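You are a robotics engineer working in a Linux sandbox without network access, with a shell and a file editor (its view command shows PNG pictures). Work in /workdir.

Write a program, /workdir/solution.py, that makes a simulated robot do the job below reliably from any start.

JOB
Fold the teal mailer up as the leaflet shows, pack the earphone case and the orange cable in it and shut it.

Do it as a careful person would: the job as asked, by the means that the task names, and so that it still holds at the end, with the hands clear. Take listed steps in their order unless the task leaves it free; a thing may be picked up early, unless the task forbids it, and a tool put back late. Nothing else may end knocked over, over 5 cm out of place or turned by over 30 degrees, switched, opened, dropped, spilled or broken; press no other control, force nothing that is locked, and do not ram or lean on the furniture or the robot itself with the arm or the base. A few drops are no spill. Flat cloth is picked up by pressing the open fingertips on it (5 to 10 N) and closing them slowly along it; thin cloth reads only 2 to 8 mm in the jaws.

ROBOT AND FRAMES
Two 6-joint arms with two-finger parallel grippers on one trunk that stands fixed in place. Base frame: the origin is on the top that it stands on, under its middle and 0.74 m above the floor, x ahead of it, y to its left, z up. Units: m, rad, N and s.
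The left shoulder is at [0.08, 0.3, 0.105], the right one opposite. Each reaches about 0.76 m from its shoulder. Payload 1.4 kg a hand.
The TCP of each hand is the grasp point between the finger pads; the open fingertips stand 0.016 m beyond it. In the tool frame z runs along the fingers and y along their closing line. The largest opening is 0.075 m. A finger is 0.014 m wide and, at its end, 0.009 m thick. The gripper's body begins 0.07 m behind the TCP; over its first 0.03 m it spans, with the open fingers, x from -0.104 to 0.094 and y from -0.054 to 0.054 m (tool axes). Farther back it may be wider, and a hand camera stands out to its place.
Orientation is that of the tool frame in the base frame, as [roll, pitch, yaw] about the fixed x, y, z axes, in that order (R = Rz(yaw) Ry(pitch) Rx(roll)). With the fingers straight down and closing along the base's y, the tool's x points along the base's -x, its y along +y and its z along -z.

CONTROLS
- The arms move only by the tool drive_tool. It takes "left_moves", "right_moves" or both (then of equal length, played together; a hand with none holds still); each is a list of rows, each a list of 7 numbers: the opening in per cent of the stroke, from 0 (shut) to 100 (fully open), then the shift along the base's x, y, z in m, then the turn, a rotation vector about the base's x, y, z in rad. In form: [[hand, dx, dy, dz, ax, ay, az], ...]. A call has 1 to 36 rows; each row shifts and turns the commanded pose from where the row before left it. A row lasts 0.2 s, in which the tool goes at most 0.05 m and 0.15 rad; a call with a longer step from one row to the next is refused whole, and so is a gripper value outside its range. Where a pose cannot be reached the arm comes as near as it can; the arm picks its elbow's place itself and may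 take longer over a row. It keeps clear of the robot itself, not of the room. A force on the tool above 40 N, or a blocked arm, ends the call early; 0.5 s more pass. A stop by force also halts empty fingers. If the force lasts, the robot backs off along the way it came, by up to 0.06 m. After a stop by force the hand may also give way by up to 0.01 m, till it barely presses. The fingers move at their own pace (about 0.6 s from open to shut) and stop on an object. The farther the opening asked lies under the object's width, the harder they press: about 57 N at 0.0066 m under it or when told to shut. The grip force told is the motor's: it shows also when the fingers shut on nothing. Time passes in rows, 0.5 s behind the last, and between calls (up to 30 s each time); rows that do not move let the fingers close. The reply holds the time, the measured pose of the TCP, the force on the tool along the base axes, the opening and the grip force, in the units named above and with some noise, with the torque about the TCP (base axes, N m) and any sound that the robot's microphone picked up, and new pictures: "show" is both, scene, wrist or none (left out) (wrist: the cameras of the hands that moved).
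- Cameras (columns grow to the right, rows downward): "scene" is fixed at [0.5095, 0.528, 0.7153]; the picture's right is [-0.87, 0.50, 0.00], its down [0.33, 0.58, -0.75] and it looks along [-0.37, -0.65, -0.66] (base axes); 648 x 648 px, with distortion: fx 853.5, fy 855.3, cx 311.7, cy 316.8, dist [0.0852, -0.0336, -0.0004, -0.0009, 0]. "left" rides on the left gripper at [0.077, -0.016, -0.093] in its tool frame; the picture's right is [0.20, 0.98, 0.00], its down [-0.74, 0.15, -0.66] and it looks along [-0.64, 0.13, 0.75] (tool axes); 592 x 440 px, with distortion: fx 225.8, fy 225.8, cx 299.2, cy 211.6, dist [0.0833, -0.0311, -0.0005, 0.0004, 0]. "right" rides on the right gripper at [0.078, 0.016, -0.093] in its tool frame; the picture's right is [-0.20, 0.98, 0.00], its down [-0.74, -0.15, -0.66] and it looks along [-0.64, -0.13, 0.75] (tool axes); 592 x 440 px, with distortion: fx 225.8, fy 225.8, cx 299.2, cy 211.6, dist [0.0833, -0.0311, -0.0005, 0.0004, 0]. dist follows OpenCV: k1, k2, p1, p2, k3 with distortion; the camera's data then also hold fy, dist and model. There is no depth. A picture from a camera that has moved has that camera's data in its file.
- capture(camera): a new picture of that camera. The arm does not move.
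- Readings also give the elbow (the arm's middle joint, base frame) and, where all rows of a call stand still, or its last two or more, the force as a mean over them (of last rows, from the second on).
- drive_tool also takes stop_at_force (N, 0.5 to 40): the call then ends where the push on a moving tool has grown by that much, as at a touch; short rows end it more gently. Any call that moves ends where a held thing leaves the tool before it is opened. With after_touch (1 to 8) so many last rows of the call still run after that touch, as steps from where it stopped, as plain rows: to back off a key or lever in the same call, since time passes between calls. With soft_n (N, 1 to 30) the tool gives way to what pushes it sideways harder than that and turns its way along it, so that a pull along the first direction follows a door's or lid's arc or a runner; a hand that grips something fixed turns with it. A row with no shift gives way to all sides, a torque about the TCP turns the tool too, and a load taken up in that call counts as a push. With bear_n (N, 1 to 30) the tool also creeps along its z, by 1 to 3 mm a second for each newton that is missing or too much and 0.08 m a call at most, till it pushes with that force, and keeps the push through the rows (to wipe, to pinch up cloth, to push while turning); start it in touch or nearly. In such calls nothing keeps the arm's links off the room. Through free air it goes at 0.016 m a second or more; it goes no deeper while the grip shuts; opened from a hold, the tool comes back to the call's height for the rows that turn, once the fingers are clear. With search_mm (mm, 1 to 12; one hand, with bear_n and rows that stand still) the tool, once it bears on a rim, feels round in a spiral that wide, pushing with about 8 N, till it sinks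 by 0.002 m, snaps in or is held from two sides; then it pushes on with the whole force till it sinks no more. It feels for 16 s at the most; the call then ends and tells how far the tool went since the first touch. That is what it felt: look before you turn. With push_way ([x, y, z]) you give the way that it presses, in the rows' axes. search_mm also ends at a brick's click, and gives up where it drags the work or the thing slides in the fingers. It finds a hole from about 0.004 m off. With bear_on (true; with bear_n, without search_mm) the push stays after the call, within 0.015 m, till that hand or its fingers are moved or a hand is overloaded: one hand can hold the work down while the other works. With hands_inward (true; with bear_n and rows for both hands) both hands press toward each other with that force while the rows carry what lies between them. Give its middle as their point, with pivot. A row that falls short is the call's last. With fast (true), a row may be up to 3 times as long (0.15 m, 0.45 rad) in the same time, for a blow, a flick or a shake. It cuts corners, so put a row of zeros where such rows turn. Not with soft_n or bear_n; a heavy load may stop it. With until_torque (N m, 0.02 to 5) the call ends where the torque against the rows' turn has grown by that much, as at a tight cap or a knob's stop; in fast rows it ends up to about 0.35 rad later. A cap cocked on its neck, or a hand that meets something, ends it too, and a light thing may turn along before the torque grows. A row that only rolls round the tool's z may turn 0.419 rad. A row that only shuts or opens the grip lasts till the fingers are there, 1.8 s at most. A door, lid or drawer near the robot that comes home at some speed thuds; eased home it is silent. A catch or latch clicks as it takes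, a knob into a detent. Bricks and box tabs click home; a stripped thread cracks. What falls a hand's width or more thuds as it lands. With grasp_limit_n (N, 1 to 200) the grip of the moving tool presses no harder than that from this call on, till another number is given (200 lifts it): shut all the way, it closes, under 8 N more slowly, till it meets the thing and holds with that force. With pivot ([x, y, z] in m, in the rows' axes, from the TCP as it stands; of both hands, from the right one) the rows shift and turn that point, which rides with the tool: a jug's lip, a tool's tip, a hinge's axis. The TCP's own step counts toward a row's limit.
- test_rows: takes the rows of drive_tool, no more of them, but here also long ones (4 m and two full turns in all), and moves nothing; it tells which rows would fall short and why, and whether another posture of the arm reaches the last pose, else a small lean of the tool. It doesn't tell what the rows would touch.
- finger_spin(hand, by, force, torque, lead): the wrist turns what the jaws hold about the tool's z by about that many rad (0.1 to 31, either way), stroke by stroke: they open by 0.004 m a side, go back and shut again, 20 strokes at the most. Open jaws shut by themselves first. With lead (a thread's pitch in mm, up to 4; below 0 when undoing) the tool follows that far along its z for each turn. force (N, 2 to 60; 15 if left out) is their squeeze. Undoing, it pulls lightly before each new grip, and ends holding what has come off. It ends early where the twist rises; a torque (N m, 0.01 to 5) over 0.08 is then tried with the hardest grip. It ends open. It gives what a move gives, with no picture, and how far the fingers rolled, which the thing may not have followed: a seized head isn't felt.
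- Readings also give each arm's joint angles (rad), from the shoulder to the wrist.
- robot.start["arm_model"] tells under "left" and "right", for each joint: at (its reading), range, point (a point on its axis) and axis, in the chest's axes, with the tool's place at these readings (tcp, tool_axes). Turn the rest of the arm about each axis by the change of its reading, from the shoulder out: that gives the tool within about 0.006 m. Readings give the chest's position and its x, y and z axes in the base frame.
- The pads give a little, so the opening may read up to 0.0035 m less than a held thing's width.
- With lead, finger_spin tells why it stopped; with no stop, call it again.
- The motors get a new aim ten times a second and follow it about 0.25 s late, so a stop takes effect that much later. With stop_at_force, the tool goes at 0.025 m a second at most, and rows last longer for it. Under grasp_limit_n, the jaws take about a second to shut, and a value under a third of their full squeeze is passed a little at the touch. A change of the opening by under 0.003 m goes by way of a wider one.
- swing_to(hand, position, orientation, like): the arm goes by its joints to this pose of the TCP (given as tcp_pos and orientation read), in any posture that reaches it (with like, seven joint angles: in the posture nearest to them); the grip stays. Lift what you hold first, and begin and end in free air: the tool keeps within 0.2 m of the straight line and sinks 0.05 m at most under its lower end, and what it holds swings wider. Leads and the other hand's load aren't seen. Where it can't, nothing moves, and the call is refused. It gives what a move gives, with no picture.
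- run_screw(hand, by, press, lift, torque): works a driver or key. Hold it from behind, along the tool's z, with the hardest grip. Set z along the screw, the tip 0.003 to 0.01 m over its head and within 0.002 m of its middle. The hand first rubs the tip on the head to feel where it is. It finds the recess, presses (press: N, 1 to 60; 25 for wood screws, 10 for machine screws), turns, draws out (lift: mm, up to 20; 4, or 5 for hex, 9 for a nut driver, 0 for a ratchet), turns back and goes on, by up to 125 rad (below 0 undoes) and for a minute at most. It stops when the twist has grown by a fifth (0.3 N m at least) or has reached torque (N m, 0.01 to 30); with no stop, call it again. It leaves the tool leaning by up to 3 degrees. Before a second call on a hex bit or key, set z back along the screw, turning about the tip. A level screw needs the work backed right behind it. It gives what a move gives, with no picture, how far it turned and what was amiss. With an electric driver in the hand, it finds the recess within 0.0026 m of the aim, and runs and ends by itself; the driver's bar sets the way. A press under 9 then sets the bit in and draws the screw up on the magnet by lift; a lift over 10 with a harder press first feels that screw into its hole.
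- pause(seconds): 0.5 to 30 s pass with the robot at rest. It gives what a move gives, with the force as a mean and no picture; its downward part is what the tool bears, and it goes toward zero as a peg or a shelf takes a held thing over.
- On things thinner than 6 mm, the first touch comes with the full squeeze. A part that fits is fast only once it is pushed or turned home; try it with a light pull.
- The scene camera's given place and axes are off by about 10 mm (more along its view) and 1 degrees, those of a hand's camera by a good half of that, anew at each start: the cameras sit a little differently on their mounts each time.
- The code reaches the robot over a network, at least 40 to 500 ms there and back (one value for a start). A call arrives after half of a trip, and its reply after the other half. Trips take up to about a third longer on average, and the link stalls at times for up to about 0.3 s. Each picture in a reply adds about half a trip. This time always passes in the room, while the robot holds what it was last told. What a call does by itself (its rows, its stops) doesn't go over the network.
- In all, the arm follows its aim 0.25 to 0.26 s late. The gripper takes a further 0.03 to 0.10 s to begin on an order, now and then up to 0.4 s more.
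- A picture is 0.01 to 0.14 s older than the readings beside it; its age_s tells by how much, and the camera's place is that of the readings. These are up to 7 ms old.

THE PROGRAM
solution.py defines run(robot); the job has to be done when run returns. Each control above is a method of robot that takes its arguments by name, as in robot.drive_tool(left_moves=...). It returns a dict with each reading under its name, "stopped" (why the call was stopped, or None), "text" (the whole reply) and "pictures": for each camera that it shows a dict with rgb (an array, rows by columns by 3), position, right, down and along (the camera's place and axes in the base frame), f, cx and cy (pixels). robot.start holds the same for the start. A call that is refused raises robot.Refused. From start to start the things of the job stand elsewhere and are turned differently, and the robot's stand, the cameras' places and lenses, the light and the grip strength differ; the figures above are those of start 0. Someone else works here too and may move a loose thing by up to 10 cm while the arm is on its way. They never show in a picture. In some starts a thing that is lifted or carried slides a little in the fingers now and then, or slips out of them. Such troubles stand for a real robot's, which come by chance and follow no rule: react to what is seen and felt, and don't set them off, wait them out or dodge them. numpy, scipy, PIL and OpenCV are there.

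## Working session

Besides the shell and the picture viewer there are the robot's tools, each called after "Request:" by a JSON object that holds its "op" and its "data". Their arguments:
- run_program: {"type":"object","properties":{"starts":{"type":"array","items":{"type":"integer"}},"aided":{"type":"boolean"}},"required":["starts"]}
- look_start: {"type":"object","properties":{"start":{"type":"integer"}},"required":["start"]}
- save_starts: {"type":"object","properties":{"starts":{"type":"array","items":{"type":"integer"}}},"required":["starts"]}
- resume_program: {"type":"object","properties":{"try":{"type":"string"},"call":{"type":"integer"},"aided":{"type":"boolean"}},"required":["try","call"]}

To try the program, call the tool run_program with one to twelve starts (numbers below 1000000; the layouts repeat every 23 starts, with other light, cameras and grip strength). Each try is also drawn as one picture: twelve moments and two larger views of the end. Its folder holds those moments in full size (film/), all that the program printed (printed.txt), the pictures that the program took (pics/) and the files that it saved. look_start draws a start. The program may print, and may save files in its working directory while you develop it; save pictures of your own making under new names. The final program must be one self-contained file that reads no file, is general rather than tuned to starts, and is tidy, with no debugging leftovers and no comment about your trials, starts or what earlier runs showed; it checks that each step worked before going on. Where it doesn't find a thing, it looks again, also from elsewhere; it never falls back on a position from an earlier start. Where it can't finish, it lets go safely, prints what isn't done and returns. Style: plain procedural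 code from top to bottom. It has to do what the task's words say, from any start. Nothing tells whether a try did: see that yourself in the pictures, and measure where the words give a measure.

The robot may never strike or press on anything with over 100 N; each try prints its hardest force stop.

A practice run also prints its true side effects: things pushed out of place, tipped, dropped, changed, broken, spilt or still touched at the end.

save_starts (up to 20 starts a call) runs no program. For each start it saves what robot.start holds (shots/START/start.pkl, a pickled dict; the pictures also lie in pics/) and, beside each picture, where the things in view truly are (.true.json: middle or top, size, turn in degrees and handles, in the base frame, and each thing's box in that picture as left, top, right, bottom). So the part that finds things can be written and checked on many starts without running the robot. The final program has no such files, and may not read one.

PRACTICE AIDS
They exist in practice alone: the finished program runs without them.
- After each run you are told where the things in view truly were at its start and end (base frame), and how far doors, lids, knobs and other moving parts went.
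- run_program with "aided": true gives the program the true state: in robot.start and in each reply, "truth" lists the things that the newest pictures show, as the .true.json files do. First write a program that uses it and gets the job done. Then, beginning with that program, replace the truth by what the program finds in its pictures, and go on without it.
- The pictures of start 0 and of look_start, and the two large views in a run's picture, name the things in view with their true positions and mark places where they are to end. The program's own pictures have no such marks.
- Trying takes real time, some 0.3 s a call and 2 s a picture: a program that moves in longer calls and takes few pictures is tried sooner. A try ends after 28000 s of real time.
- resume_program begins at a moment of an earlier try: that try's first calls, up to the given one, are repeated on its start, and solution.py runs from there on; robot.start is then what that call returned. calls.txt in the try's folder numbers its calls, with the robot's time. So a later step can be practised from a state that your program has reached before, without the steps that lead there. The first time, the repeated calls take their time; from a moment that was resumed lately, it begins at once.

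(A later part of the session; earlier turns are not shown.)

```bash
cd /workdir; cat dev/shim.py; cat dev/truth.py; cat dev/pr.sh; cat dev/off.py; cat src/b_vision.py
```

```text
# ======== development shim ========
import sys, pickle, copy, base64, traceback, time, zlib
np.set_printoptions(precision=1, suppress=True, linewidth=200)
DEV = dict(n=0, truth=None, looks=[], snaps={}, shift=None, log=[])
def _state(): return copy.deepcopy({k: v for k, v in S.items() if k not in ('robot', 'views', 'reply')})
class Spy:
    def __init__(o, r): o.r = r; o.start = r.start; o.Refused = r.Refused
    def __getattr__(o, name):
        def f(**k):
            out = getattr(o.r, name)(**k); DEV['n'] += 1
            if out.get('truth'): DEV['truth'] = out['truth']
            if out.get('stopped'): print('   STOP', out['stopped'][:110])
            if name != 'test_rows':
                for l in out['text'].split('\n'):
                    if 'out of reach' in l: print('   REACH', l[:5], l.split('can:')[1][:130])
            if out.get('heard'): print('   HEARD', out['heard'])
            return out
        return f
def _true():
    if not DEV['truth']: return None, np.full(len(KEYS), np.nan), {}
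    p, a, by = true_state(DEV['truth'])
    if p is not None and DEV['shift'] is not None:
        p = np.r_[carried(DEV['shift'][0], np.r_[p[:2], 0])[:2], p[2] + DEV['shift'][1]]
    return p, a, by
def _where():
    f = sys._getframe(2)
    return f'{f.f_code.co_name}:{f.f_lineno - f.f_code.co_firstlineno}'
def _I(x): return ','.join(str(int(round(k))) for k in x)
def _report(tag, hands):
    p, a, by = _true(); inv = np.linalg.inv(mailer_frame(S['place'] if p is None else p)); t = ''
    for s in hands:
        tips = fingertips(s); e = inv[:3, :3] @ (tips[:3, 3] - S['goal'][s][0][:3, 3])
        if tag.startswith('insist'): e = inv[:3, :3] @ (tips[:3, 3] - sys._getframe(2).f_locals['step'][s][0][:3, 3])
        t += f" {NAME[s][0]}({_I(carried(inv, tips[:3, 3]))}) e({_I(e)}) w{read_width(s):.0f}"
    m = by.get('teal mailer', {})
    if 'latch' in tag and hands: t += ' t%.0f g%.0f sum%.1f' % (-hands[0] * np.degrees(np.arcsin((inv @ fingertips(hands[0]))[2, 1])), S['reply'][NAME[hands[0]] + '_grasp_force'], sum(a[index(k, hands[0])] for k in ('outer', 'top', 'inner')))
    print(f"[{DEV['n']}] {tag}{t} |", '' if p is None else _I(p), 'tilt%d' % m['tilt'] if m.get('tilt') else '', _changed(a))
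def _changed(a):
    last = DEV.setdefault('shown', np.zeros(len(KEYS))); new = np.abs(a - last) >= 1.5; last[new] = a[new]
    return ' '.join(f'{n}={x:.0f}' for n, x, k in sorted(zip(SHORT, a, new)) if k)
_move, _look, _calibrate, _spot = move, look, calibrate, spot
def move(*steps, **k):
    tag = _where()
    try: _move(*steps, **k)
    finally: _report(tag, [s for s in (1, -1) if any(s in w for w in steps)])
    if tag in PICS:
        take(1, -1, 0); DEV['log'][-1]['tag'] = 'pic ' + tag
def _keep(views): return [{k: (np.clip(np.dstack(x) - 6, 0, 255).astype(np.uint8) if k == 'rgb' else x) for k, x in v.items() if k not in ('teal', 'hidden')} for v in views]
_take = take
def take(*sides):
    wait(0.5); out = []; DEV['raw'] = []
    for s in sides:
        pic = S['robot'].capture(camera=NAME[s])['pictures'][NAME[s]]; out.append(make_view(s, pic))
        DEV['raw'].append((s, {**pic, 'rgb': cv2.imencode('.png', pic['rgb'])[1]}))
    DEV['log'].append(dict(n=DEV['n'], raw=DEV['raw'], reply={k: v for k, v in S['reply'].items() if k not in ('pictures', 'truth')}, state=_state(), true=_true(), tag=_where()))
    return out
def look(*args, **k):
    tag = _where(); i = len(DEV['log']); t0 = time.process_time()
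    DEV['q'] = out = []
    try: _look(*args, **k)
    except Trouble: print('LOOK FAILED', tag, out); raise
    finally: DEV['log'][i].update(look=(args, k), tag=tag)
    p, a, by = _true()
    if p is None: print(f"[{DEV['n']}] LOOK {tag}", _I(S['place']), show_angles(S['angles']), out); return out
    if TRUTH:
        S['place'] = p; S['angles'] = np.where(np.isnan(a), S['angles'], a)
        print(f"[{DEV['n']}] LOOK {tag}", _I(p), show_angles(S['angles']))
    else:
        print(f"[{DEV['n']}] LOOK {tag}", _I(p), show_angles(a), '|| off', _I(S['place'] - p), show_angles(S['angles'] - a, 8), out)
    return out
_fit = fit
def fit(*a, **k):
    out = _fit(*a, **k)
    if k.get('learn'): print('FIT %.2f' % out)
    return out
def calibrate(*a):
    try: _calibrate(*a)
    finally:
        DEV['shift'] = None; p = _true()[0]
        if p is not None: DEV['shift'] = (mailer_frame(S['place']) @ np.linalg.inv(mailer_frame(p)), S['place'][2] - p[2])
        print('CAL', S['place'], p, 'edge', S.get('edge'), S['errors'][1][:6], S['errors'][-1][:6], S['errors'][0][6:])
def spot(thing, views):
    out = _spot(thing, views); t = _true()[2].get(thing)
    print('   SPOT', thing, out, t and (_I(carried(DEV['shift'][0], np.array(t['centre']) * 1000)), round(t['yaw'] + DEV['shift'][1])))
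    return out
NAMES = 'find park edge back front setback earsL earsR sideL sideR centre case cable lid end'.split()
_attempt, _run, _begin, _judge = attempt, run, begin, judge
def judge(*a):
    DEV['q'].append(round(float(_judge(*a)), 2)); return DEV['q'][-1]
DEV['q'] = []
class Done(Exception): pass
def _snap(name): DEV['snaps'][name] = (name, _state() | {'joints0': np.array(S['reply']['left_joint angles'])}, DEV['n'], DEV['shift'], S['reply']['t'])
def attempt(*step):
    name = NAMES[JOB.index(step)]
    if JOB.index(step) < DEV['first'] or name in SKIP: return True
    _snap(name)
    if DEV.get('done'): raise Done
    print('==', name, DEV['n'], 't%.0f' % S['reply']['t']); DEV['done'] = name == LAST
    return _attempt(*step)
def begin(spy):
    DEV['first'] = 0
    if RESUME:
        blobs = pickle.loads(zlib.decompress(base64.b64decode(RESUME)))
        name, st, n, shift, _ = min(blobs, key=lambda b: abs(b[4] - spy.start['t']) + np.abs(b[1]['joints0'] - np.array(spy.start.get('left_joint angles'))).sum())
        S.update(clicks=0, latched=set()); S.update(st); S.update(robot=spy, reply=spy.start, views=[]); DEV.update(n=n, shift=shift, first=NAMES.index(name))
    else: _begin(spy)
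def run(robot):
    DEV['truth'] = robot.start.get('truth')
    try: _run(Spy(robot))
    except Done: pass
    except Exception: print('FAILED', traceback.format_exc()[-600:])
    p, a, by = _true(); print('END', DEV['n'], 't%.0f' % S['reply']['t'], p, show_angles(a))
    pickle.dump(DEV['log'], open('looks.pkl', 'wb')); pickle.dump(DEV['snaps'], open('snaps.pkl', 'wb'))
    print(' ' * 3000)

TRUE_KEYS={'front wall':('front',0),'back wall':('back',0),'lid':('lid',0),'tuck flap':('tuck',0)}
for _a,_s in (('right',1),('left',-1)):
    TRUE_KEYS.update({f'{_a} front ear':('front ear',_s),f'{_a} back ear':('back ear',_s),f'{_a} outer wall':('outer',_s),f'{_a} wall top':('top',_s),f'{_a} inner wall':('inner',_s),f'{_a} lid wing':('wing',_s)})
SHORT=[{'bottom':'_','front':'F','back':'B','lid':'L','tuck':'T','front ear':'EF','back ear':'EB','outer':'O','top':'C','inner':'I','wing':'W'}[n]+{0:'',1:'l',-1:'r'}[s] for n,s in KEYS]
def true_state(things):
    things=things['things'] if isinstance(things,dict) else things
    by={t['name']:t for t in things}; m=by.get('teal mailer'); ang=np.full(len(KEYS),np.nan); ang[0]=0
    part={TRUE_KEYS[n[12:]]:t for n,t in by.items() if n[12:] in TRUE_KEYS}
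    for k,t in part.items(): ang[KEYS.index(k)]=t['now']
    if not m: return None,ang,by
    for w,sg in (('front',1),('back',-1)):
        for s in (1,-1):
            if (w,0) not in part and (w+' ear',s) in part:
                a=turn(Z,90-m['yaw'])@part[w+' ear',s]['axis']; a=a*np.sign(a[2]+1e-9); x=np.degrees(np.arctan2(a[2],a[0]*sg)); ang[index(w)]=0 if a[2]==0 else x-180*(x>150)
    return np.array([m['centre'][0]*1000,m['centre'][1]*1000,(m['yaw']-90.+180)%360-180]),ang,by
def show_angles(a,least=1.5): return ' '.join(f'{n}={x:.0f}' for n,x in sorted(zip(SHORT,a)) if abs(x)>=least)
#!/bin/bash
# pr.sh run [from] [to]
d=$(ls -d /workdir/runs/${1}* | sort -V | tail -1); echo $d
grep -v '^ *$' $d/printed.txt | awk "/== ${2}/{p=1} /== ${3:-XX}/{p=0} p" | sed 's/latch_side/la/; s/stopped in row//; s/; the commanded.*//' | cut -c1-${W:-170}
"""offline helpers for the new program"""
import sys,pickle,glob,json,time,os,numpy as np,cv2
from PIL import Image
np.set_printoptions(precision=1,suppress=True,linewidth=200)
exec(''.join(open(f).read() for f in sorted(glob.glob('/workdir/src/[a-y]_*.py'))))
exec(open('/workdir/dev/truth.py').read())
class Bot: pass
def run_dir(r): return sorted(glob.glob(f'/workdir/runs/{r}*'))[-1]
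def start_from(st):
    b=Bot(); b.start=st; begin(b); S['angles']=np.zeros(len(KEYS))
def draw(view,place=None,angles=None,scale=1):
    im=np.clip(np.dstack(view['rgb'])-6,0,255); im=(255*(im/255)**0.7); im[view['hidden']>0]=im[view['hidden']>0]*0.7+[50,0,50]
    im=cv2.resize(im.astype(np.uint8),None,fx=scale,fy=scale,interpolation=cv2.INTER_CUBIC)
    if place is not False:
        fr=folded(S['angles'] if angles is None else angles,S['place'] if place is None else place)[0]
        r=visible_rim(view,camera(view)[0],fr)
        for p,f in zip(r[2],r[5]): cv2.circle(im,tuple(np.round((p+.5)*scale-.5).astype(int)),1,(255,255,0) if f else (255,0,0),-1)
    return im
def sheet(ims,c=3,w=592,name='/tmp/a.png'):
    h=int(w*440/592); out=[]
    for i in ims:
        k=min(w/i.shape[1],h/i.shape[0]); i=cv2.resize(i,None,fx=k,fy=k,interpolation=cv2.INTER_AREA if k<1 else cv2.INTER_CUBIC)[:h,:w]
        o=np.zeros((h,w,3),np.uint8); o[:i.shape[0],:i.shape[1]]=i; out.append(o)
    c=min(c,len(out)); out+=[out[0]*0]*(-len(out)%c)
    Image.fromarray(np.vstack([np.hstack(out[i:i+c]) for i in range(0,len(out),c)])).save(name)
def load(run): return pickle.load(open(run_dir(run)+'/looks.pkl','rb'))
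def restore(l,state=True):
    if state: S.update(__import__('copy').deepcopy(l['state']))
    S['reply']=l['reply']
    return [make_view(s,{**p,'rgb':cv2.imdecode(p['rgb'],-1)}) for s,p in l['raw']]
def rectify(view,T,u,v,k=6,z=3):
    g=np.moveaxis(np.mgrid[u[0]:u[1]:1/k,v[0]:v[1]:1/k],0,-1); P=carried(T,np.dstack([g,np.full(g.shape[:2],z)]))
    px=project(view,camera(view)[0],P)[0]
    return (255*(np.clip(np.dstack([pick(c,px) for c in view['rgb']])-6,0,255)/255)**0.6).astype(np.uint8)
def true_of(l):
    p,a,by=l['true']; return p,np.where(np.isnan(a),l['state']['angles'],a)
def plain(view):
    im=np.clip(np.dstack(view['rgb'])-6,0,255); return (255*(im/255)**0.6).astype(np.uint8)
def crop(view,im,place,angles,m=25):
    fr=folded(angles,place)[0]; px,d=project(view,camera(view)[0],carried(fr[RIM_PANEL],RIM)); px=px[d>20]
    h,w=view['teal'].shape; k=im.shape[1]/w
    a=np.clip(px.min(0)-m,0,[w-40,h-40]); b=np.clip(px.max(0)+m,a+40,[w,h]); a,b=(k*a).astype(int),(k*b).astype(int)
    return im[a[1]:b[1],a[0]:b[0]]


# ---------------------------------------------------------------- pictures

def sample_blank():
    """A map of the flat blank (2 cells a mm), points along the panels' rims and points on them."""
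    chart = np.full((840, 940), -1, np.int8)
    rim = []
    for k, (_, _, _, outline) in enumerate(PANELS.values()):
        corners = np.array(outline, float)
        cv2.fillPoly(chart, [np.round(16 * (corners[:, ::-1] + [235, 295])).astype(np.int32)], k, shift=3)
        sense = np.sign(cv2.contourArea(corners.astype(np.float32), True))
        for a, b in zip(corners, np.roll(corners, -1, 0)):
            length = np.linalg.norm(b - a)
            count = max(1, int(length / 4))
            outward = sense * np.array([b[1] - a[1], a[0] - b[0]]) / length
            rim += [(k, *(a + (b - a) * (i + 0.5) / count), 0, *outward, 0) for i in range(count)]
    cells = np.mgrid[10:840:28, 8:940:28].reshape(2, -1).T
    cells = cells[chart[tuple(cells.T)] >= 0]
    rim = np.array(rim)
    return (chart, rim[:, 0].astype(int), rim[:, 1:4], rim[:, 4:],
            chart[tuple(cells.T)], np.c_[cells / 2 - [295, 235], np.full(len(cells), CARD / 2)])


CHART, RIM_PANEL, RIM, RIM_OUTWARD, SPOT_PANEL, SPOTS = sample_blank()
CUT = CHART[tuple(np.round(2 * ((RIM + 2 * RIM_OUTWARD)[:, :2] + [295, 235])).astype(int).T)] < 0
FOLLOWS = np.eye(len(KEYS), dtype=bool)          # [a, b]: panel a moves with the crease of b
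for _child, _parent in enumerate(PARENTS[1:], 1):
    FOLLOWS[_child] |= FOLLOWS[_parent]
CORNERS = np.array([(*corner, CARD / 2) for panel in PANELS.values() for corner in panel[3]])
CORNER_PANEL = np.repeat(range(len(KEYS)), [len(panel[3]) for panel in PANELS.values()])
CUBE = np.array([(x, y, z) for x in (-1, 1) for y in (-1, 1) for z in (-1, 1)])


def make_view(s, picture):
    """A picture without its distortion, with colour maps and the readings that go with it."""
    lens = np.array([[picture['f'], 0, picture['cx']], [0, picture.get('fy', picture['f']), picture['cy']], [0, 0, 1]])
    rgb = cv2.undistort(picture['rgb'], lens, np.array(picture.get('dist', np.zeros(5)), float))
    red, green, blue = cv2.split(cv2.GaussianBlur(rgb.astype(np.float32), (0, 0), 0.7) + 6)
    axes = Rotation.from_matrix(np.c_[picture['right'], picture['down'], picture['along']]).as_matrix()
    view = dict(side=s, lens=lens, camera=frame(axes, 1000 * np.array(picture['position'])), rgb=(red, green, blue),
                teal=np.log(green / red) - 2 * np.maximum(0, np.log(blue / green) - 0.15),
                joints={h: read_joints(h) for h in (1, -1)}, widths={h: read_width(h) for h in (1, -1)})
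    view['hidden'] = robot_mask(view) | cv2.dilate(np.uint8(rgb.max(2) == 0), np.ones((7, 7)))
    return view


def take(*sides):
    """New views from these cameras, once the arms have come to rest."""
    wait(0.5)
    return [make_view(s, S['robot'].capture(camera=NAME[s])['pictures'][NAME[s]]) for s in sides]


def camera(view, errors=None, slack=0):
    """The camera's true frame, and how it moves with each joint's error and with those of its mount."""
    s = view['side']
    errors = S['errors'][s] if errors is None else errors
    pose = view['camera'] @ frame(Rotation.from_rotvec(np.radians(errors[9:])).as_matrix(), errors[6:9])
    twists = np.zeros((6, 6))
    if s:
        tips, twists, _ = forward(s, view['joints'][s] + np.radians(errors[:6] + slack))
        pose = tips @ np.linalg.inv(forward(s, view['joints'][s])[0]) @ pose
    axes = pose[:3, :3].T
    return pose, np.r_[np.radians(twists), np.c_[axes, 0 * axes], np.radians(np.c_[np.cross(pose[:3, 3], axes), axes])]


def project(view, pose, points):
    """The pixels of points, and their depths."""
    seen = (points - pose[:3, 3]) @ pose[:3, :3] @ view['lens'].T
    return seen[..., :2] / np.maximum(seen[..., 2:], 1), seen[..., 2]


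def pick(image, pixels, outside=0):
    """The image's values at these pixels."""
    if not pixels.size:
        return np.zeros(pixels.shape[:-1])
    flat = np.clip(pixels, -9, 9999).reshape(-1, pixels.shape[-2], 2).astype(np.float32)
    values = cv2.remap(image, flat, None, cv2.INTER_LINEAR, borderMode=cv2.BORDER_CONSTANT, borderValue=outside)
    return values.reshape(pixels.shape[:-1])


def robot_mask(view):
    """Where the robot itself may stand in the picture."""
    finger = np.array([(7, 0, -1), (7, 4, -1), (-7, 0, -1), (-7, 4, -1), (8, 12, -28),
                       (10, 0, -84), (10, 20, -84), (-62, 0, -84), (-62, 20, -84)])
    solids = [CUBE * [42, 42, 40] + [0, 0, 40], CUBE * [20, 20, 400] + [0, 0, 400]]
    for s in (1, -1):
        tips, _, links = forward(s, view['joints'][s] + joint_errors(s))
        parts = [(finger + [0, view['widths'][s] / 2, 0]) * [1, side, 1] for side in (1, -1)]
        parts.append(CUBE * [36, 54, 20] + [-18, 0, -105])
        if s != view['side']:
            parts += [CUBE * [55, 20, 22] + [45, -16 * s, -125], CUBE * [32, 32, 45] + [0, 0, -140]]
            hubs = carried(links, S['arm'][s]['points'])
            solids += [np.r_[a + 30 * CUBE, b + 30 * CUBE] for a, b in zip(hubs, hubs[1:])]
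        solids += [carried(tips, part) for part in parts]
    mask, pose = np.zeros(view['teal'].shape, np.uint8), camera(view)[0]
    for solid in solids:
        pixels, depths = project(view, pose, solid)
        if (depths > 10).sum() > 2:
            cv2.fillConvexPoly(mask, cv2.convexHull(pixels[depths > 10].astype(np.int32)), 1)
    return cv2.dilate(mask, np.ones((11, 11)))


def first_hit(frames, eye, points):
    """How far along the way from the eye to each point the mailer is first met (1 is at the point)."""
    eyes = np.einsum('kji,kj->ki', frames[:, :3, :3], eye - frames[:, :3, 3])
    ways = (points - eye) @ frames[:, :3, :3]
    shares = (CARD * (eyes[:, 2:] > CARD / 2) - eyes[:, 2:]) / (ways[..., 2] + 1e-9)
    cells = 2 * (eyes[:, None, :2] + shares[..., None] * ways[..., :2] + [295, 235])
    cells = np.clip(np.round(cells), 0, np.array(CHART.shape) - 1).astype(int)
    met = (CHART[cells[..., 0], cells[..., 1]] == np.arange(len(frames))[:, None]) & (shares > 0)
    return np.where(met, shares, np.inf).min(0)


def visible_rim(view, pose, frames):
    """The rim points in sight: panel, place, pixel, the picture's outward direction there,
    pixels a mm along the rim, and whether no card lies behind."""
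    eye, parts = pose[:3, 3], frames[RIM_PANEL]
    upper = np.einsum('kj,kj->k', frames[:, :3, 2], eye - frames[:, :3, 3]) > CARD / 2
    points = carried(parts, RIM + np.outer(upper[RIM_PANEL], CARD * Z))
    outward = np.einsum('nij,nj->ni', parts[:, :3, :3], RIM_OUTWARD)
    along = np.cross(parts[:, :3, 2], outward)
    pixels, depths = project(view, pose, points)
    across = (project(view, pose, points + along)[0] - pixels)[:, ::-1] * [1, -1]
    scale = np.linalg.norm(across, axis=1) + 1e-9
    spread = ((project(view, pose, points + outward)[0] - pixels) * across).sum(1) / scale
    i = np.flatnonzero((depths > 25) & (np.abs(spread) > 0.08) & (pick(view['hidden'], pixels, 1) == 0))
    hits = first_hit(frames, eye, points[i] - outward[i])
    i = i[(hits > 0.99) & np.isfinite(hits)]
    aside = np.cross(points[i] - eye, along[i])
    aside *= (np.sign((aside * outward[i]).sum(1)) / np.linalg.norm(aside, axis=1))[:, None]
    free = np.isinf(first_hit(frames, eye, points[i] + aside * np.maximum(2, 3 * depths[i, None] / view['lens'][0, 0])))
    return RIM_PANEL[i], points[i], pixels[i], across[i] * (np.sign(spread) / scale)[i, None], scale[i], free


def find_edges(view, pixels, across, reach):
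    """How many pixels beyond each rim point the teal ends, and whether it does within reach."""
    offsets = np.arange(-reach - 3, reach + 4.)
    lines = pixels[:, None] + offsets[:, None] * across[:, None]
    teal = pick(view['teal'], lines) > 0.4
    level = pick(view['rgb'][1] - view['rgb'][0], lines)
    fall = level[:, :-2] - level[:, 2:]
    ends = teal[:, :-6] & ~teal[:, 6:] & (pick(view['hidden'], lines, 1)[:, 3:-3] == 0)
    score = ends * np.clip(fall[:, 2:-2] / np.maximum(level[:, :-6] + 8, 8), 0, 1) * (1 - np.abs(offsets[3:-3]) / (2 * reach))
    best, n = score.argmax(1), np.arange(len(pixels))
    before, peak, after = fall[n, best + 1], fall[n, best + 2], fall[n, best + 3]
    fine = np.clip((before - after) / np.minimum(2 * (before - 2 * peak + after), -1e-3), -1, 1)
    return offsets[best + 3] + fine, score[n, best] > 0.1


def fit(views, doubt, reaches=(18, 12, 8, 5, 4, 4), learn=False):
    """Bring the mailer's place and creases to where the views show them; doubt is by how many
    degrees each crease may be off. With learn, the errors of joints and mounts are kept too.
    Returns the share of the mailer's outline that is found where it should be."""
    n, sides = 3 + len(KEYS), list(NAME)
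    prior = np.r_[S['place'], S['angles'], *S['errors'].values(), np.zeros(6 * len(views))]
    weights = np.diag(np.r_[30, 30, 10, np.maximum(doubt, 0.01), np.ones(36), np.full(6 * len(views), 0.2)] ** -2.)
    weights[n:n + 36, n:n + 36] = S['certainty']
    x = prior.copy()
    for reach in reaches:
        frames, hinges = folded(x[3:n], x[:3])
        whole = np.array([[1, 0, 0, 0, 0, 0], [0, 1, 0, 0, 0, 0], np.radians([x[1], -x[0], 0, 0, 0, 1])])
        slopes, misses, trusts, expected = [], [], [], 1e-9
        for k, view in enumerate(views):
            own, play = n + 12 * sides.index(view['side']), n + 36 + 6 * k
            pose, twists = camera(view, x[own:own + 12], x[play:play + 6])
            panel, points, pixels, across, scale, free = visible_rim(view, pose, frames)
            miss, found = find_edges(view, pixels, across, reach)
            pull = np.stack([((project(view, pose, points + 0.1 * e)[0] - pixels) * across).sum(1) / 0.1 for e in (X, Y, Z)], 1)
            wrench = np.c_[pull, np.cross(points, pull)]
            slope = np.zeros((len(points), len(x)))
            slope[:, :3] = wrench @ whole.T
            slope[:, 3:n] = np.radians(wrench @ hinges.T) * FOLLOWS[panel]
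            slope[:, own:own + 12] = -wrench @ twists.T
            slope[:, play:play + 6] = slope[:, own:own + 6]
            trust, used = np.minimum(1, scale / 1.5), found & free
            slopes.append(slope[used]), misses.append(miss[used]), trusts.append(trust[used])
            expected += trust[free].sum()
        slope, miss, trust = np.concatenate(slopes), np.concatenate(misses), np.concatenate(trusts)
        change, spread = np.zeros(len(x)), max(reach / 5, 0.8)
        for _ in range(6):
            weight = trust / (1 + ((miss - slope @ change) / spread) ** 2) / (2 * spread) ** 2
            certainty = slope.T @ (slope * weight[:, None]) + weights
            change = np.linalg.solve(certainty, slope.T @ (weight * miss) + weights @ (prior - x))
        x += change
    S.update(place=x[:3], angles=x[3:n])
    if learn:
        S['errors'] = dict(zip(sides, x[n:n + 36].reshape(3, 12)))
        S['certainty'] = np.linalg.inv(np.linalg.inv(certainty)[n:n + 36, n:n + 36])
    return trust[np.abs(miss - slope @ change) < 1.5].sum() / expected


def evidence(view):
    """1 where the picture is teal, 0 where the robot may hide the mailer, -1 elsewhere."""
    return cv2.GaussianBlur(np.where(view['teal'] > 0.4, 1, view['hidden'] - 1.).astype(np.float32), (0, 0), 3)


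def silhouette(view, pose, frames):
    """The mailer's shape in the picture, at a quarter of its size."""
    shape = np.zeros(np.array(view['teal'].shape) // 4, np.uint8)
    seen = (carried(frames[CORNER_PANEL], CORNERS) - pose[:3, 3]) @ pose[:3, :3] @ view['lens'].T
    for corners in np.split(seen, np.flatnonzero(np.diff(CORNER_PANEL)) + 1):
        if corners[:, 2].min() < 15:
            shares = np.linspace(0, 1, 12)[:, None]
            corners = (corners[:, None] + shares * (np.roll(corners, -1, 0) - corners)[:, None]).reshape(-1, 3)
            corners = corners[corners[:, 2] >= 15]
        if len(corners) > 2:
            cv2.fillPoly(shape, [(4 * (corners[:, :2] / corners[:, 2:] - 1.5)).astype(np.int32)], 1, shift=4)
    return shape


def cut_edge(view, pose, frames, panel, lines):
    """How well the panel's cut edge lies on the thin pale lines of the picture."""
    own, eye = CUT & (RIM_PANEL == panel), pose[:3, 3]
    points = carried(frames[panel], RIM[own] + CARD / 2 * Z)
    outward, sight = RIM_OUTWARD[own] @ frames[panel, :3, :3].T, eye - points
    pixels, depths = project(view, pose, points)
    facing = (outward * sight).sum(1) > 0.25 * np.linalg.norm(sight, axis=1)
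    return pick(lines, pixels[facing & (depths > 25) & (first_hit(frames, eye, points + outward) > 0.98)]).sum()


def pale_lines(view):
    """Up to 1 on thin pale lines within the teal, a little below 0 on plain teal."""
    closed = cv2.morphologyEx(view['teal'], cv2.MORPH_CLOSE, np.ones((7, 7)))
    lines = cv2.dilate(np.clip((closed - view['teal']) / 0.25, 0, 1), np.ones((3, 3)))
    return cv2.GaussianBlur(((lines - 0.3) * (closed > 0.4) * (view['hidden'] == 0)).astype(np.float32), (0, 0), 1)


def match(views, starts, doubt):
    """From each start (place and creases), climb to where the mailer's shape covers the teal
    best, and keep the best; then try all angles of the doubtful flaps. Returns the share of
    the teal that this explains."""
    maps = [cv2.resize(evidence(view), None, fx=0.25, fy=0.25, interpolation=cv2.INTER_AREA) for view in views]
    maps = [teal / max(teal[teal > 0].sum(), 600) for teal in maps]
    poses = [camera(view)[0] for view in views]
    spread = np.r_[20, 20, 8, doubt]
    loose = np.flatnonzero(spread > 4)

    def worth(x):
        frames = folded(x[3:], x[:3])[0]
        covered = sum((teal * silhouette(view, pose, frames)).sum() for view, pose, teal in zip(views, poses, maps))
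        return covered - 0.006 * np.log1p(((x - starts[0])[loose] / spread[loose]) ** 2).sum()

    ends = []
    for x in starts:
        best = worth(x)
        for size in (1.6, 0.8, 0.8, 0.4, 0.4, 0.2):
            for k in loose:
                for step in np.outer([1, -1], size * spread[k] * np.eye(len(x))[k]):
                    while (gain := worth(x + step) - best) > 0:
                        x, best = x + step, best + gain
        ends.append((best, x))
    x = max(ends, key=lambda end: end[0])[1]
    lines = [pale_lines(view) for view in views]
    for flap in set(loose[3:] - 3) - set(PARENTS) - {index('inner', 1), index('inner', -1)}:
        trials = [np.where(np.arange(len(x)) == 3 + flap, degrees, x) for degrees in range(-84, 174, 4)]
        x = max(trials, key=lambda x: worth(x) + 0.003 * sum(
            cut_edge(view, pose, folded(x[3:], x[:3])[0], flap, line) for view, pose, line in zip(views, poses, lines)))
    S.update(place=x[:3], angles=x[3:])
    return worth(x) / (sum(teal[teal > 0].sum() for teal in maps) + 1e-9)


def search(views, centre, spans, steps):
    """Put the mailer at that place of a grid where it covers the most teal."""
    spots = carried(folded(S['angles'])[0][SPOT_PANEL], SPOTS)
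    xs, ys, yaws = (c + np.arange(-span, span + 1, step) for c, span, step in zip(centre, spans, steps))
    shifts = np.array([(x, y, 0) for x in xs for y in ys])
    scores = np.zeros((len(yaws), len(shifts)))
    for view in views:
        pose, teal = camera(view)[0], evidence(view)
        for i, yaw in enumerate(yaws):
            scores[i] += pick(teal, project(view, pose, shifts[:, None] + spots @ turn(Z, yaw).T)[0]).sum(1)
    i, j = np.unravel_index(scores.argmax(), scores.shape)
    S['place'] = np.array([*shifts[j, :2], yaws[i]], float)
```

```bash
cd /workdir; ls runs | grep 087; grep -E "Trouble|Not done|FAILED|REACH|STOP|folded, packed" runs/087*/printed.txt | sed 's/runs\/087_//; s/printed.txt://' | cut -c1-190 | head -90
```

```text
087_start23
087_start24
087_start26
087_start27
087_start30
087_start32
087_start35
087_start38
087_start39
087_start43
start23/   REACH left   row 6 (row 6: the arm would meet the robot's body; short by 0.022 m and 0.087 rad)
start23/   REACH left   row 1 (row 1: the arm would meet the robot's body; short by 0.02 m and 0.035 rad)
start23/   REACH left   row 1 (row 1: the arm would meet the robot's body; short by 0.016 m and 0.017 rad)
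start23/   REACH left   row 1 (row 1: the arm would meet the robot's body; short by 0.017 m and 0.017 rad)
start23/   STOP stopped in row 8 (left hand): the held thing left the tool; the commanded pose is now the measured one
start23/Trouble in rolling the left wall: the side wall's tabs have not clicked
start23/Trouble in rolling the left wall: the side wall's tabs have not clicked
start23/Trouble in rolling the left wall: the side wall's tabs have not clicked
start23/Trouble in rolling the left wall: the side wall's tabs have not clicked
start23/Not done: rolling the left wall, rolling the right wall, squaring the box, packing the earphone case, packing the orange cable, shutting the lid
start24/   STOP stopped in row 5 (left hand): the held thing left the tool; the commanded pose is now the measured one
start24/   STOP stopped in row 2 (left hand): the held thing left the tool; the commanded pose is now the measured one
start24/   STOP stopped in row 2 (left hand): the held thing left the tool; the commanded pose is now the measured one
start24/The mailer is folded, packed and shut.
start26/   REACH left   row 6 (row 6: the arm would meet the robot's body; short by 0.013 m and 0.052 rad)
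start26/   REACH left   row 1 (row 1: the arm would meet the robot's body; short by 0.016 m and 0.035 rad)
start26/   REACH left   row 1 (row 1: the arm would meet the robot's body; short by 0.018 m and 0.017 rad)
start26/   STOP stopped in row 5 (left hand): the held thing left the tool; the commanded pose is now the measured one
start26/   STOP stopped in row 2 (left hand): the held thing left the tool; the commanded pose is now the measured one
start26/The mailer is folded, packed and shut.
start27/   REACH left   row 6 (row 6: the arm would meet the robot's body; short by 0.011 m and 0.035 rad)
start27/   REACH left   row 1 (row 1: the arm would meet the robot's body; short by 0.014 m and 0.017 rad)
start27/   STOP stopped in row 3 (right hand): the held thing left the tool; the commanded pose is now the measured one
start27/The mailer is folded, packed and shut.
start30/   REACH left   row 6 (row 6: the arm would meet the robot's body; short by 0.011 m and 0.052 rad)
start30/   REACH left   row 1 (row 1: the arm would meet the robot's body; short by 0.013 m and 0.017 rad)
start30/   STOP stopped in row 3 (left hand): the held thing left the tool; the commanded pose is now the measured one
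start30/The mailer is folded, packed and shut.
start32/   REACH left   row 6 (row 6: the arm would meet the robot's body; short by 0.023 m and 0.087 rad)
start32/   REACH left   row 1 (row 1: the arm would meet the robot's body; short by 0.013 m and 0.035 rad)
start32/   REACH left   row 1 (row 1: the arm would meet the robot's body; short by 0.016 m and 0.017 rad)
start32/   REACH left   row 1 (row 1: the arm would meet the robot's body; short by 0.017 m and 0.017 rad)
start32/   REACH left   row 1 (row 1: the arm would meet the robot's body; short by 0.019 m and 0.017 rad)
start32/Trouble in folding in the left ears: an ear still stands out
start32/   REACH left   row 5 (row 5: the arm would meet the robot's body; short by 0.015 m and 0.052 rad)
start32/   REACH left   row 1 (row 1: the arm would meet the robot's body; short by 0.016 m and 0.052 rad)
start32/   REACH left   row 1 (row 1: the arm would meet the robot's body; short by 0.016 m and 0.052 rad)
start32/   REACH left   row 1 (row 1: the arm would meet the robot's body; short by 0.017 m and 0.035 rad)
start32/   REACH left   row 1 (row 1: the arm would meet the robot's body; short by 0.017 m and 0.035 rad)
start32/   REACH left   row 1 (row 1: the arm would meet the robot's body; short by 0.016 m and 0.035 rad)
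start32/   REACH left   row 1 (row 1: the arm would meet the robot's body; short by 0.02 m and 0.052 rad)
start32/   REACH left   row 1 (row 1: the arm would meet the robot's body; short by 0.018 m and 0.052 rad)
start32/   REACH left   row 1 (row 1: the arm would meet the robot's body; short by 0.016 m and 0.035 rad)
start32/Trouble in folding in the left ears: an ear still stands out
start32/   REACH left   row 5 (row 5: the arm would meet the robot's body; short by 0.031 m and 0.122 rad)
start32/   REACH left   row 1 (row 1: the arm would meet the robot's body; short by 0.015 m and 0.052 rad)
start32/   REACH left   row 1 (row 1: the arm would meet the robot's body; short by 0.018 m and 0.052 rad)
start32/   REACH left   row 1 (row 1: the arm would meet the robot's body; short by 0.018 m and 0.052 rad)
start32/   REACH left   row 1 (row 1: the arm would meet the robot's body; short by 0.018 m and 0.052 rad)
start32/   REACH left   row 1 (row 1: the arm would meet the robot's body; short by 0.019 m and 0.052 rad)
start32/   REACH left   row 1 (row 1: the arm would meet the robot's body; short by 0.018 m and 0.052 rad)
start32/   REACH left   row 1 (row 1: the arm would meet the robot's body; short by 0.016 m and 0.052 rad)
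start32/   REACH left   row 1 (row 1: the arm would meet the robot's body; short by 0.02 m and 0.052 rad)
start32/   REACH left   row 1 (row 1: the arm would meet the robot's body; short by 0.018 m and 0.052 rad)
start32/Trouble in folding in the left ears: left hand out of reach, approached as far as the arm can: row 1 (row 1: the arm would meet the robot's body; short by 0.018 m and 0.052 rad)
start32/   REACH left   row 4 (row 4: the arm would meet the robot's body; short by 0.01 m and 0.035 rad)
start32/   REACH left   row 1 (row 1: the arm would meet the robot's body; short by 0.014 m and 0.052 rad)
start32/   REACH left   row 1 (row 1: the arm would meet the robot's body; short by 0.018 m and 0.07 rad)
start32/   REACH left   row 1 (row 1: the arm would meet the robot's body; short by 0.017 m and 0.052 rad)
start32/   REACH left   row 1 (row 1: the arm would meet the robot's body; short by 0.017 m and 0.052 rad)
start32/   REACH left   row 1 (row 1: the arm would meet the robot's body; short by 0.017 m and 0.052 rad)
start32/   REACH left   row 1 (row 1: the arm would meet the robot's body; short by 0.018 m and 0.052 rad)
start32/   REACH left   row 1 (row 1: the arm would meet the robot's body; short by 0.019 m and 0.052 rad)
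start32/   REACH left   row 1 (row 1: the arm would meet the robot's body; short by 0.017 m and 0.052 rad)
start32/   REACH left   row 1 (row 1: the arm would meet the robot's body; short by 0.015 m and 0.052 rad)
start32/   REACH left   row 1 (row 1: the arm would meet the robot's body; short by 0.016 m and 0.052 rad)
start32/Trouble in folding in the left ears: left hand out of reach, approached as far as the arm can: row 1 (row 1: the arm would meet the robot's body; short by 0.016 m and 0.052 rad)
start32/Not done: folding in the left ears, folding in the right ears, rolling the left wall, rolling the right wall, squaring the box, packing the earphone case, packing the orange cable, s
start35/Trouble in laying the mailer at the table's edge: the mailer does not come to the table's edge
start35/Trouble in laying the mailer at the table's edge: the mailer does not come to the table's edge
start35/   STOP stopped in row 4 (left hand): the held thing left the tool; the commanded pose is now the measured one
start35/The mailer is folded, packed and shut.
start38/   REACH left   row 6 (row 6: the arm would meet the robot's body; short by 0.008 m and 0.035 rad)
start38/   REACH left   row 1 (row 1: the arm would meet the robot's body; short by 0.011 m and 0.017 rad)
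start38/   STOP stopped in row 2 (right hand): the force on the tool passed its limit at 40 N (the readings are from after the
start38/   STOP stopped in row 3 (left hand): the held thing left the tool; the commanded pose is now the measured one
start38/The mailer is folded, packed and shut.
start39/The mailer is folded, packed and shut.
start43/   REACH left   row 6 (row 6: the arm would meet the robot's body; short by 0.014 m and 0.052 rad)
start43/   STOP stopped in row 5 (left hand): the held thing left the tool; the commanded pose is now the measured one
start43/   STOP stopped in row 2 (left hand): the held thing left the tool; the commanded pose is now the measured one
start43/   STOP stopped in row 1 (left hand): the held thing left the tool; the commanded pose is now the measured one
start43/The mailer is folded, packed and shut.
```

```bash
cd /workdir; W=200 dev/pr.sh 087_start24 earsL sideR
```

```text
/workdir/runs/087_start24
== earsL 92 t193
[93] grip_front:3 r(56,-78,22) e(2,0,0) w2 | 346,66,4 tilt1 B=99 EFr=-0 F=86 Wl=-2 Wr=18
[97] LOOK grip_front:5 346,66,4 B=99 EBl=-31 EBr=-31 EFl=-23 F=86 Wl=-2 Wr=18 || off 0,-1,-1 EFr=-19 [0.82]
[98] fold_ears:4 l(3,200,104) e(1,1,4) w0 | 346,66,4  B=95
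[99] fold_back_ear:5 l(-107,127,19) e(-2,2,1) w0 | 346,66,4  EBl=-37
[100] fold_back_ear:7 l(-31,73,22) e(-5,0,2) w0 | 349,61,5  B=79 EBl=124 EFr=1
[101] push_home:4 l(-47,62,20) e(-1,0,1) w0 | 348,60,5  B=77 EBl=165
[103] fold_back_ear:10 l(-20,163,55) e(0,-1,5) w0 | 348,62,4  EBl=99 EBr=-28
[104] fold_front_ear:8 l(99,128,28) e(-1,-1,6) w0 | 348,62,4  
[105] fold_front_ear:9 l(32,71,31) e(5,-1,7) w0 | 342,62,5  EFl=144
[106] push_home:4 l(35,63,30) e(1,2,6) w0 | 343,63,5  EFl=155
[108] fold_front_ear:12 l(19,132,39) e(-2,0,-1) w0 | 344,63,5  EFl=90
[109] fold_front_ear:13 l(21,163,100) e(-1,1,0) w0 | 344,63,5  
[110] release_front:1 r(41,-127,97) e(4,2,-3) w29 | 344,64,5  EFr=-6
[111] fold_ears:12 l(27,166,127) e(0,0,2) w75 r(19,-164,121) e(2,0,-4) w75 | 344,64,5  
[115] LOOK fold_ears:13 344,64,5 B=78 EBl=98 EBr=-28 EFl=90 EFr=-6 F=85 Wr=18 || off 0,0,0 EFr=-11 [0.87]
== earsR 115 t251
[116] grip_front:3 l(58,46,25) e(1,1,3) w3 | 343,65,3  
[120] LOOK grip_front:5 343,65,3 B=78 EBl=98 EFl=90 EFr=-6 F=85 Wr=18 || off -1,0,0  [0.91]
[121] fold_ears:4 r(1,-199,98) e(1,1,-2) w0 | 342,65,3  
[122] fold_back_ear:5 r(-108,-128,20) e(-1,-4,2) w0 | 343,65,3  B=81 EBr=-37
[123] fold_back_ear:7 r(-35,-72,23) e(-4,0,3) w0 | 347,69,3  B=79 EBr=133
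[124] push_home:4 r(-43,-65,22) e(8,-6,2) w0 | 347,69,3  EBr=153 EFr=6
[125] push_home:4 r(-44,-64,22) e(7,-6,2) w0 | 347,69,3 tilt1 EBr=156 EFr=8
[126] push_home:4 r(-47,-64,22) e(3,-4,3) w0 | 346,70,3 tilt1 B=77 EBr=160 EFr=12
[127] push_home:4 r(-51,-64,24) e(-2,-3,4) w0 | 345,71,3 tilt4 B=75 EBr=170 EFr=16 F=90
[129] fold_back_ear:10 r(-22,-165,45) e(0,0,-5) w0 | 344,70,3 tilt2 EBr=102 EFr=-3 F=87
[130] fold_front_ear:8 r(98,-135,24) e(1,-4,2) w0 | 344,69,3 tilt1 
[131] fold_front_ear:9 r(29,-69,30) e(9,4,6) w0 | 343,69,3 tilt1 EFr=146
[132] push_home:4 r(33,-63,28) e(4,1,4) w0 | 343,69,3 tilt1 EFr=157
[134] fold_front_ear:12 r(14,-133,38) e(0,0,-2) w0 | 343,68,3  EFr=93
[135] fold_front_ear:13 r(14,-163,98) e(1,0,-2) w0 | 343,68,3  F=86
[136] nudge_back:6 r(-98,-167,42) e(1,1,0) w0 | 343,68,3  
[137] nudge_back:7 l(56,45,24) e(-3,3,2) w3 r(-59,-65,53) e(3,0,3) w0 | 340,69,3 tilt3 B=92 F=88
[139] nudge_back:9 l(57,45,24) e(0,2,2) w3 r(-85,-66,44) e(1,0,-2) w0 | 341,69,2 tilt3 
[140] nudge_back:10 r(-35,-216,100) e(0,-1,0) w0 | 341,69,2 tilt2 
[141] release_front:1 l(43,127,104) e(3,0,4) w30 | 340,69,2  B=91
[142] fold_ears:12 l(19,161,127) e(0,0,2) w75 r(27,-169,122) e(2,0,-3) w75 | 340,69,2  
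[146] LOOK fold_ears:13 340,69,2 B=91 EBl=98 EBr=102 EFl=90 EFr=93 F=87 Wr=18 || off 0,0,0  [0.9]
== sideL 146 t327
[147] grip_front:3 r(55,-47,22) e(2,0,0) w2 | 343,68,4  F=85
[151] LOOK grip_front:5 343,68,4 B=90 EBl=98 EBr=102 EFl=90 EFr=93 F=85 Wr=18 || off -1,0,-1  [0.91]
[152] carry:6 l(7,220,101) e(0,2,1) w0 r(57,-47,21) e(2,2,-1) w2 | 321,20,2  
[156] LOOK raise_side:14 321,20,2 B=90 EBr=102 EFl=90 EFr=93 F=86 Wr=18 || off -1,0,0 Wr=-9 [0.85]
[157] raise_side:18 l(16,204,15) e(-3,2,0) w0 r(56,-51,29) e(0,-1,-1) w2 | 320,18,4 tilt9 Or=10
[158] raise_side:19 r(54,-49,19) e(0,-3,-3) w2 | 322,18,4 tilt1 Cl=6 Il=5 Ol=10 Or=1
[159] raise_side:20 l(4,143,95) e(0,2,-1) w0 | 321,18,4 tilt2 F=87 Ol=59
[160] carry:6 l(0,144,96) e(0,0,0) w0 r(55,-44,22) e(1,-3,0) w2 | 301,20,13 tilt1 F=85 Ol=61
[164] LOOK raise_side:22 301,20,13 B=90 Cl=6 EBl=98 EBr=102 EFl=90 EFr=93 F=85 Il=5 Ol=61 || off -2,1,0  [0.88]
[165] raise_side:24 l(-1,104,88) e(-2,-2,7) w75 r(55,-49,19) e(0,-3,-3) w2 | 301,20,14  Cl=8 Il=7 Ol=88
[166] raise_side:26 l(-1,72,63) e(2,-1,-1) w61 | 300,20,14  Cl=58 EFl=93 Il=13 Ol=91
[167] la:6 l(-1,70,54) e(4,-1,-2) w59 t34 g0 sum178.1 | 300,20,14  Cl=76
[168] release_front:1 r(38,-131,97) e(1,-2,-3) w30 | 300,19,14  Cl=77 EFl=91 Il=11
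[169] la:8 r(21,-165,125) e(5,-2,0) w75 t-0 g0 sumnan | 300,19,14  
[173] LOOK la:9 300,19,14 B=90 Cl=78 EBl=98 EFl=91 EFr=93 F=85 Il=10 Ol=90 Wr=18 || off 0,0,0 Il=11 [0.89]
[174] la:10 l(-6,78,34) e(6,-6,-1) w33 t4 g1 sum229.8 | 301,14,15  Cl=98 EBl=94 EFl=90 Il=42
[175] la:13 l(-7,83,31) e(7,-8,-1) w24 t-2 g3 sum247.0 | 302,14,15  B=88 EBl=92 Il=58 L=-2
[176] la:14 l(-5,90,34) e(4,-13,2) w8 t-1 g53 sum270.4 | 299,6,15  Cl=70 EBl=90 Il=110
[177] la:16 l(-7,90,36) e(5,-26,3) w9 t-4 g53 sum270.5 | 302,-4,13 tilt1 Cl=71 Il=109
[178] la:17 l(-6,90,35) e(3,-42,2) w10 t-7 g53 sum270.6 | 303,-16,14 tilt1 Cl=75 Il=105
   HEARD click, click
[179] la:19 l(-6,91,29) e(6,-36,-3) w10 t-3 g13 sum270.8 | 304,-16,13  Cl=80 Il=100
[180] la:20 l(-5,91,33) e(4,-13,1) w9 t-2 g12 sum270.8 | 294,2,12 tilt1 
[181] la:24 l(8,105,77) e(0,0,-1) w38 t8 g0 sum268.9 | 296,-6,11  
[182] la:27 l(20,192,127) e(-1,2,2) w75 t0 g0 sum268.9 | 296,-6,11  
[186] LOOK la:28 296,-6,11 B=88 Cl=80 EBr=102 EFl=90 EFr=92 F=85 Il=99 Ol=90 Wr=17 || off 0,0,0 EFl=-11 [0.9]
[187] press_side:8 l(5,87,63) e(5,0,-3) w0 | 296,-6,11  Cl=86 Il=94
[188] press_side:10 l(0,88,80) e(0,1,0) w0 | 296,-6,11  
[189] press_side:12 l(21,165,126) e(0,0,1) w75 | 296,-6,11  
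[193] LOOK roll_side:13 296,-6,11 B=88 Cl=86 EBr=102 EFl=90 EFr=92 F=85 Il=93 Ol=90 Wr=17 || off 0,0,0  [0.91]
```

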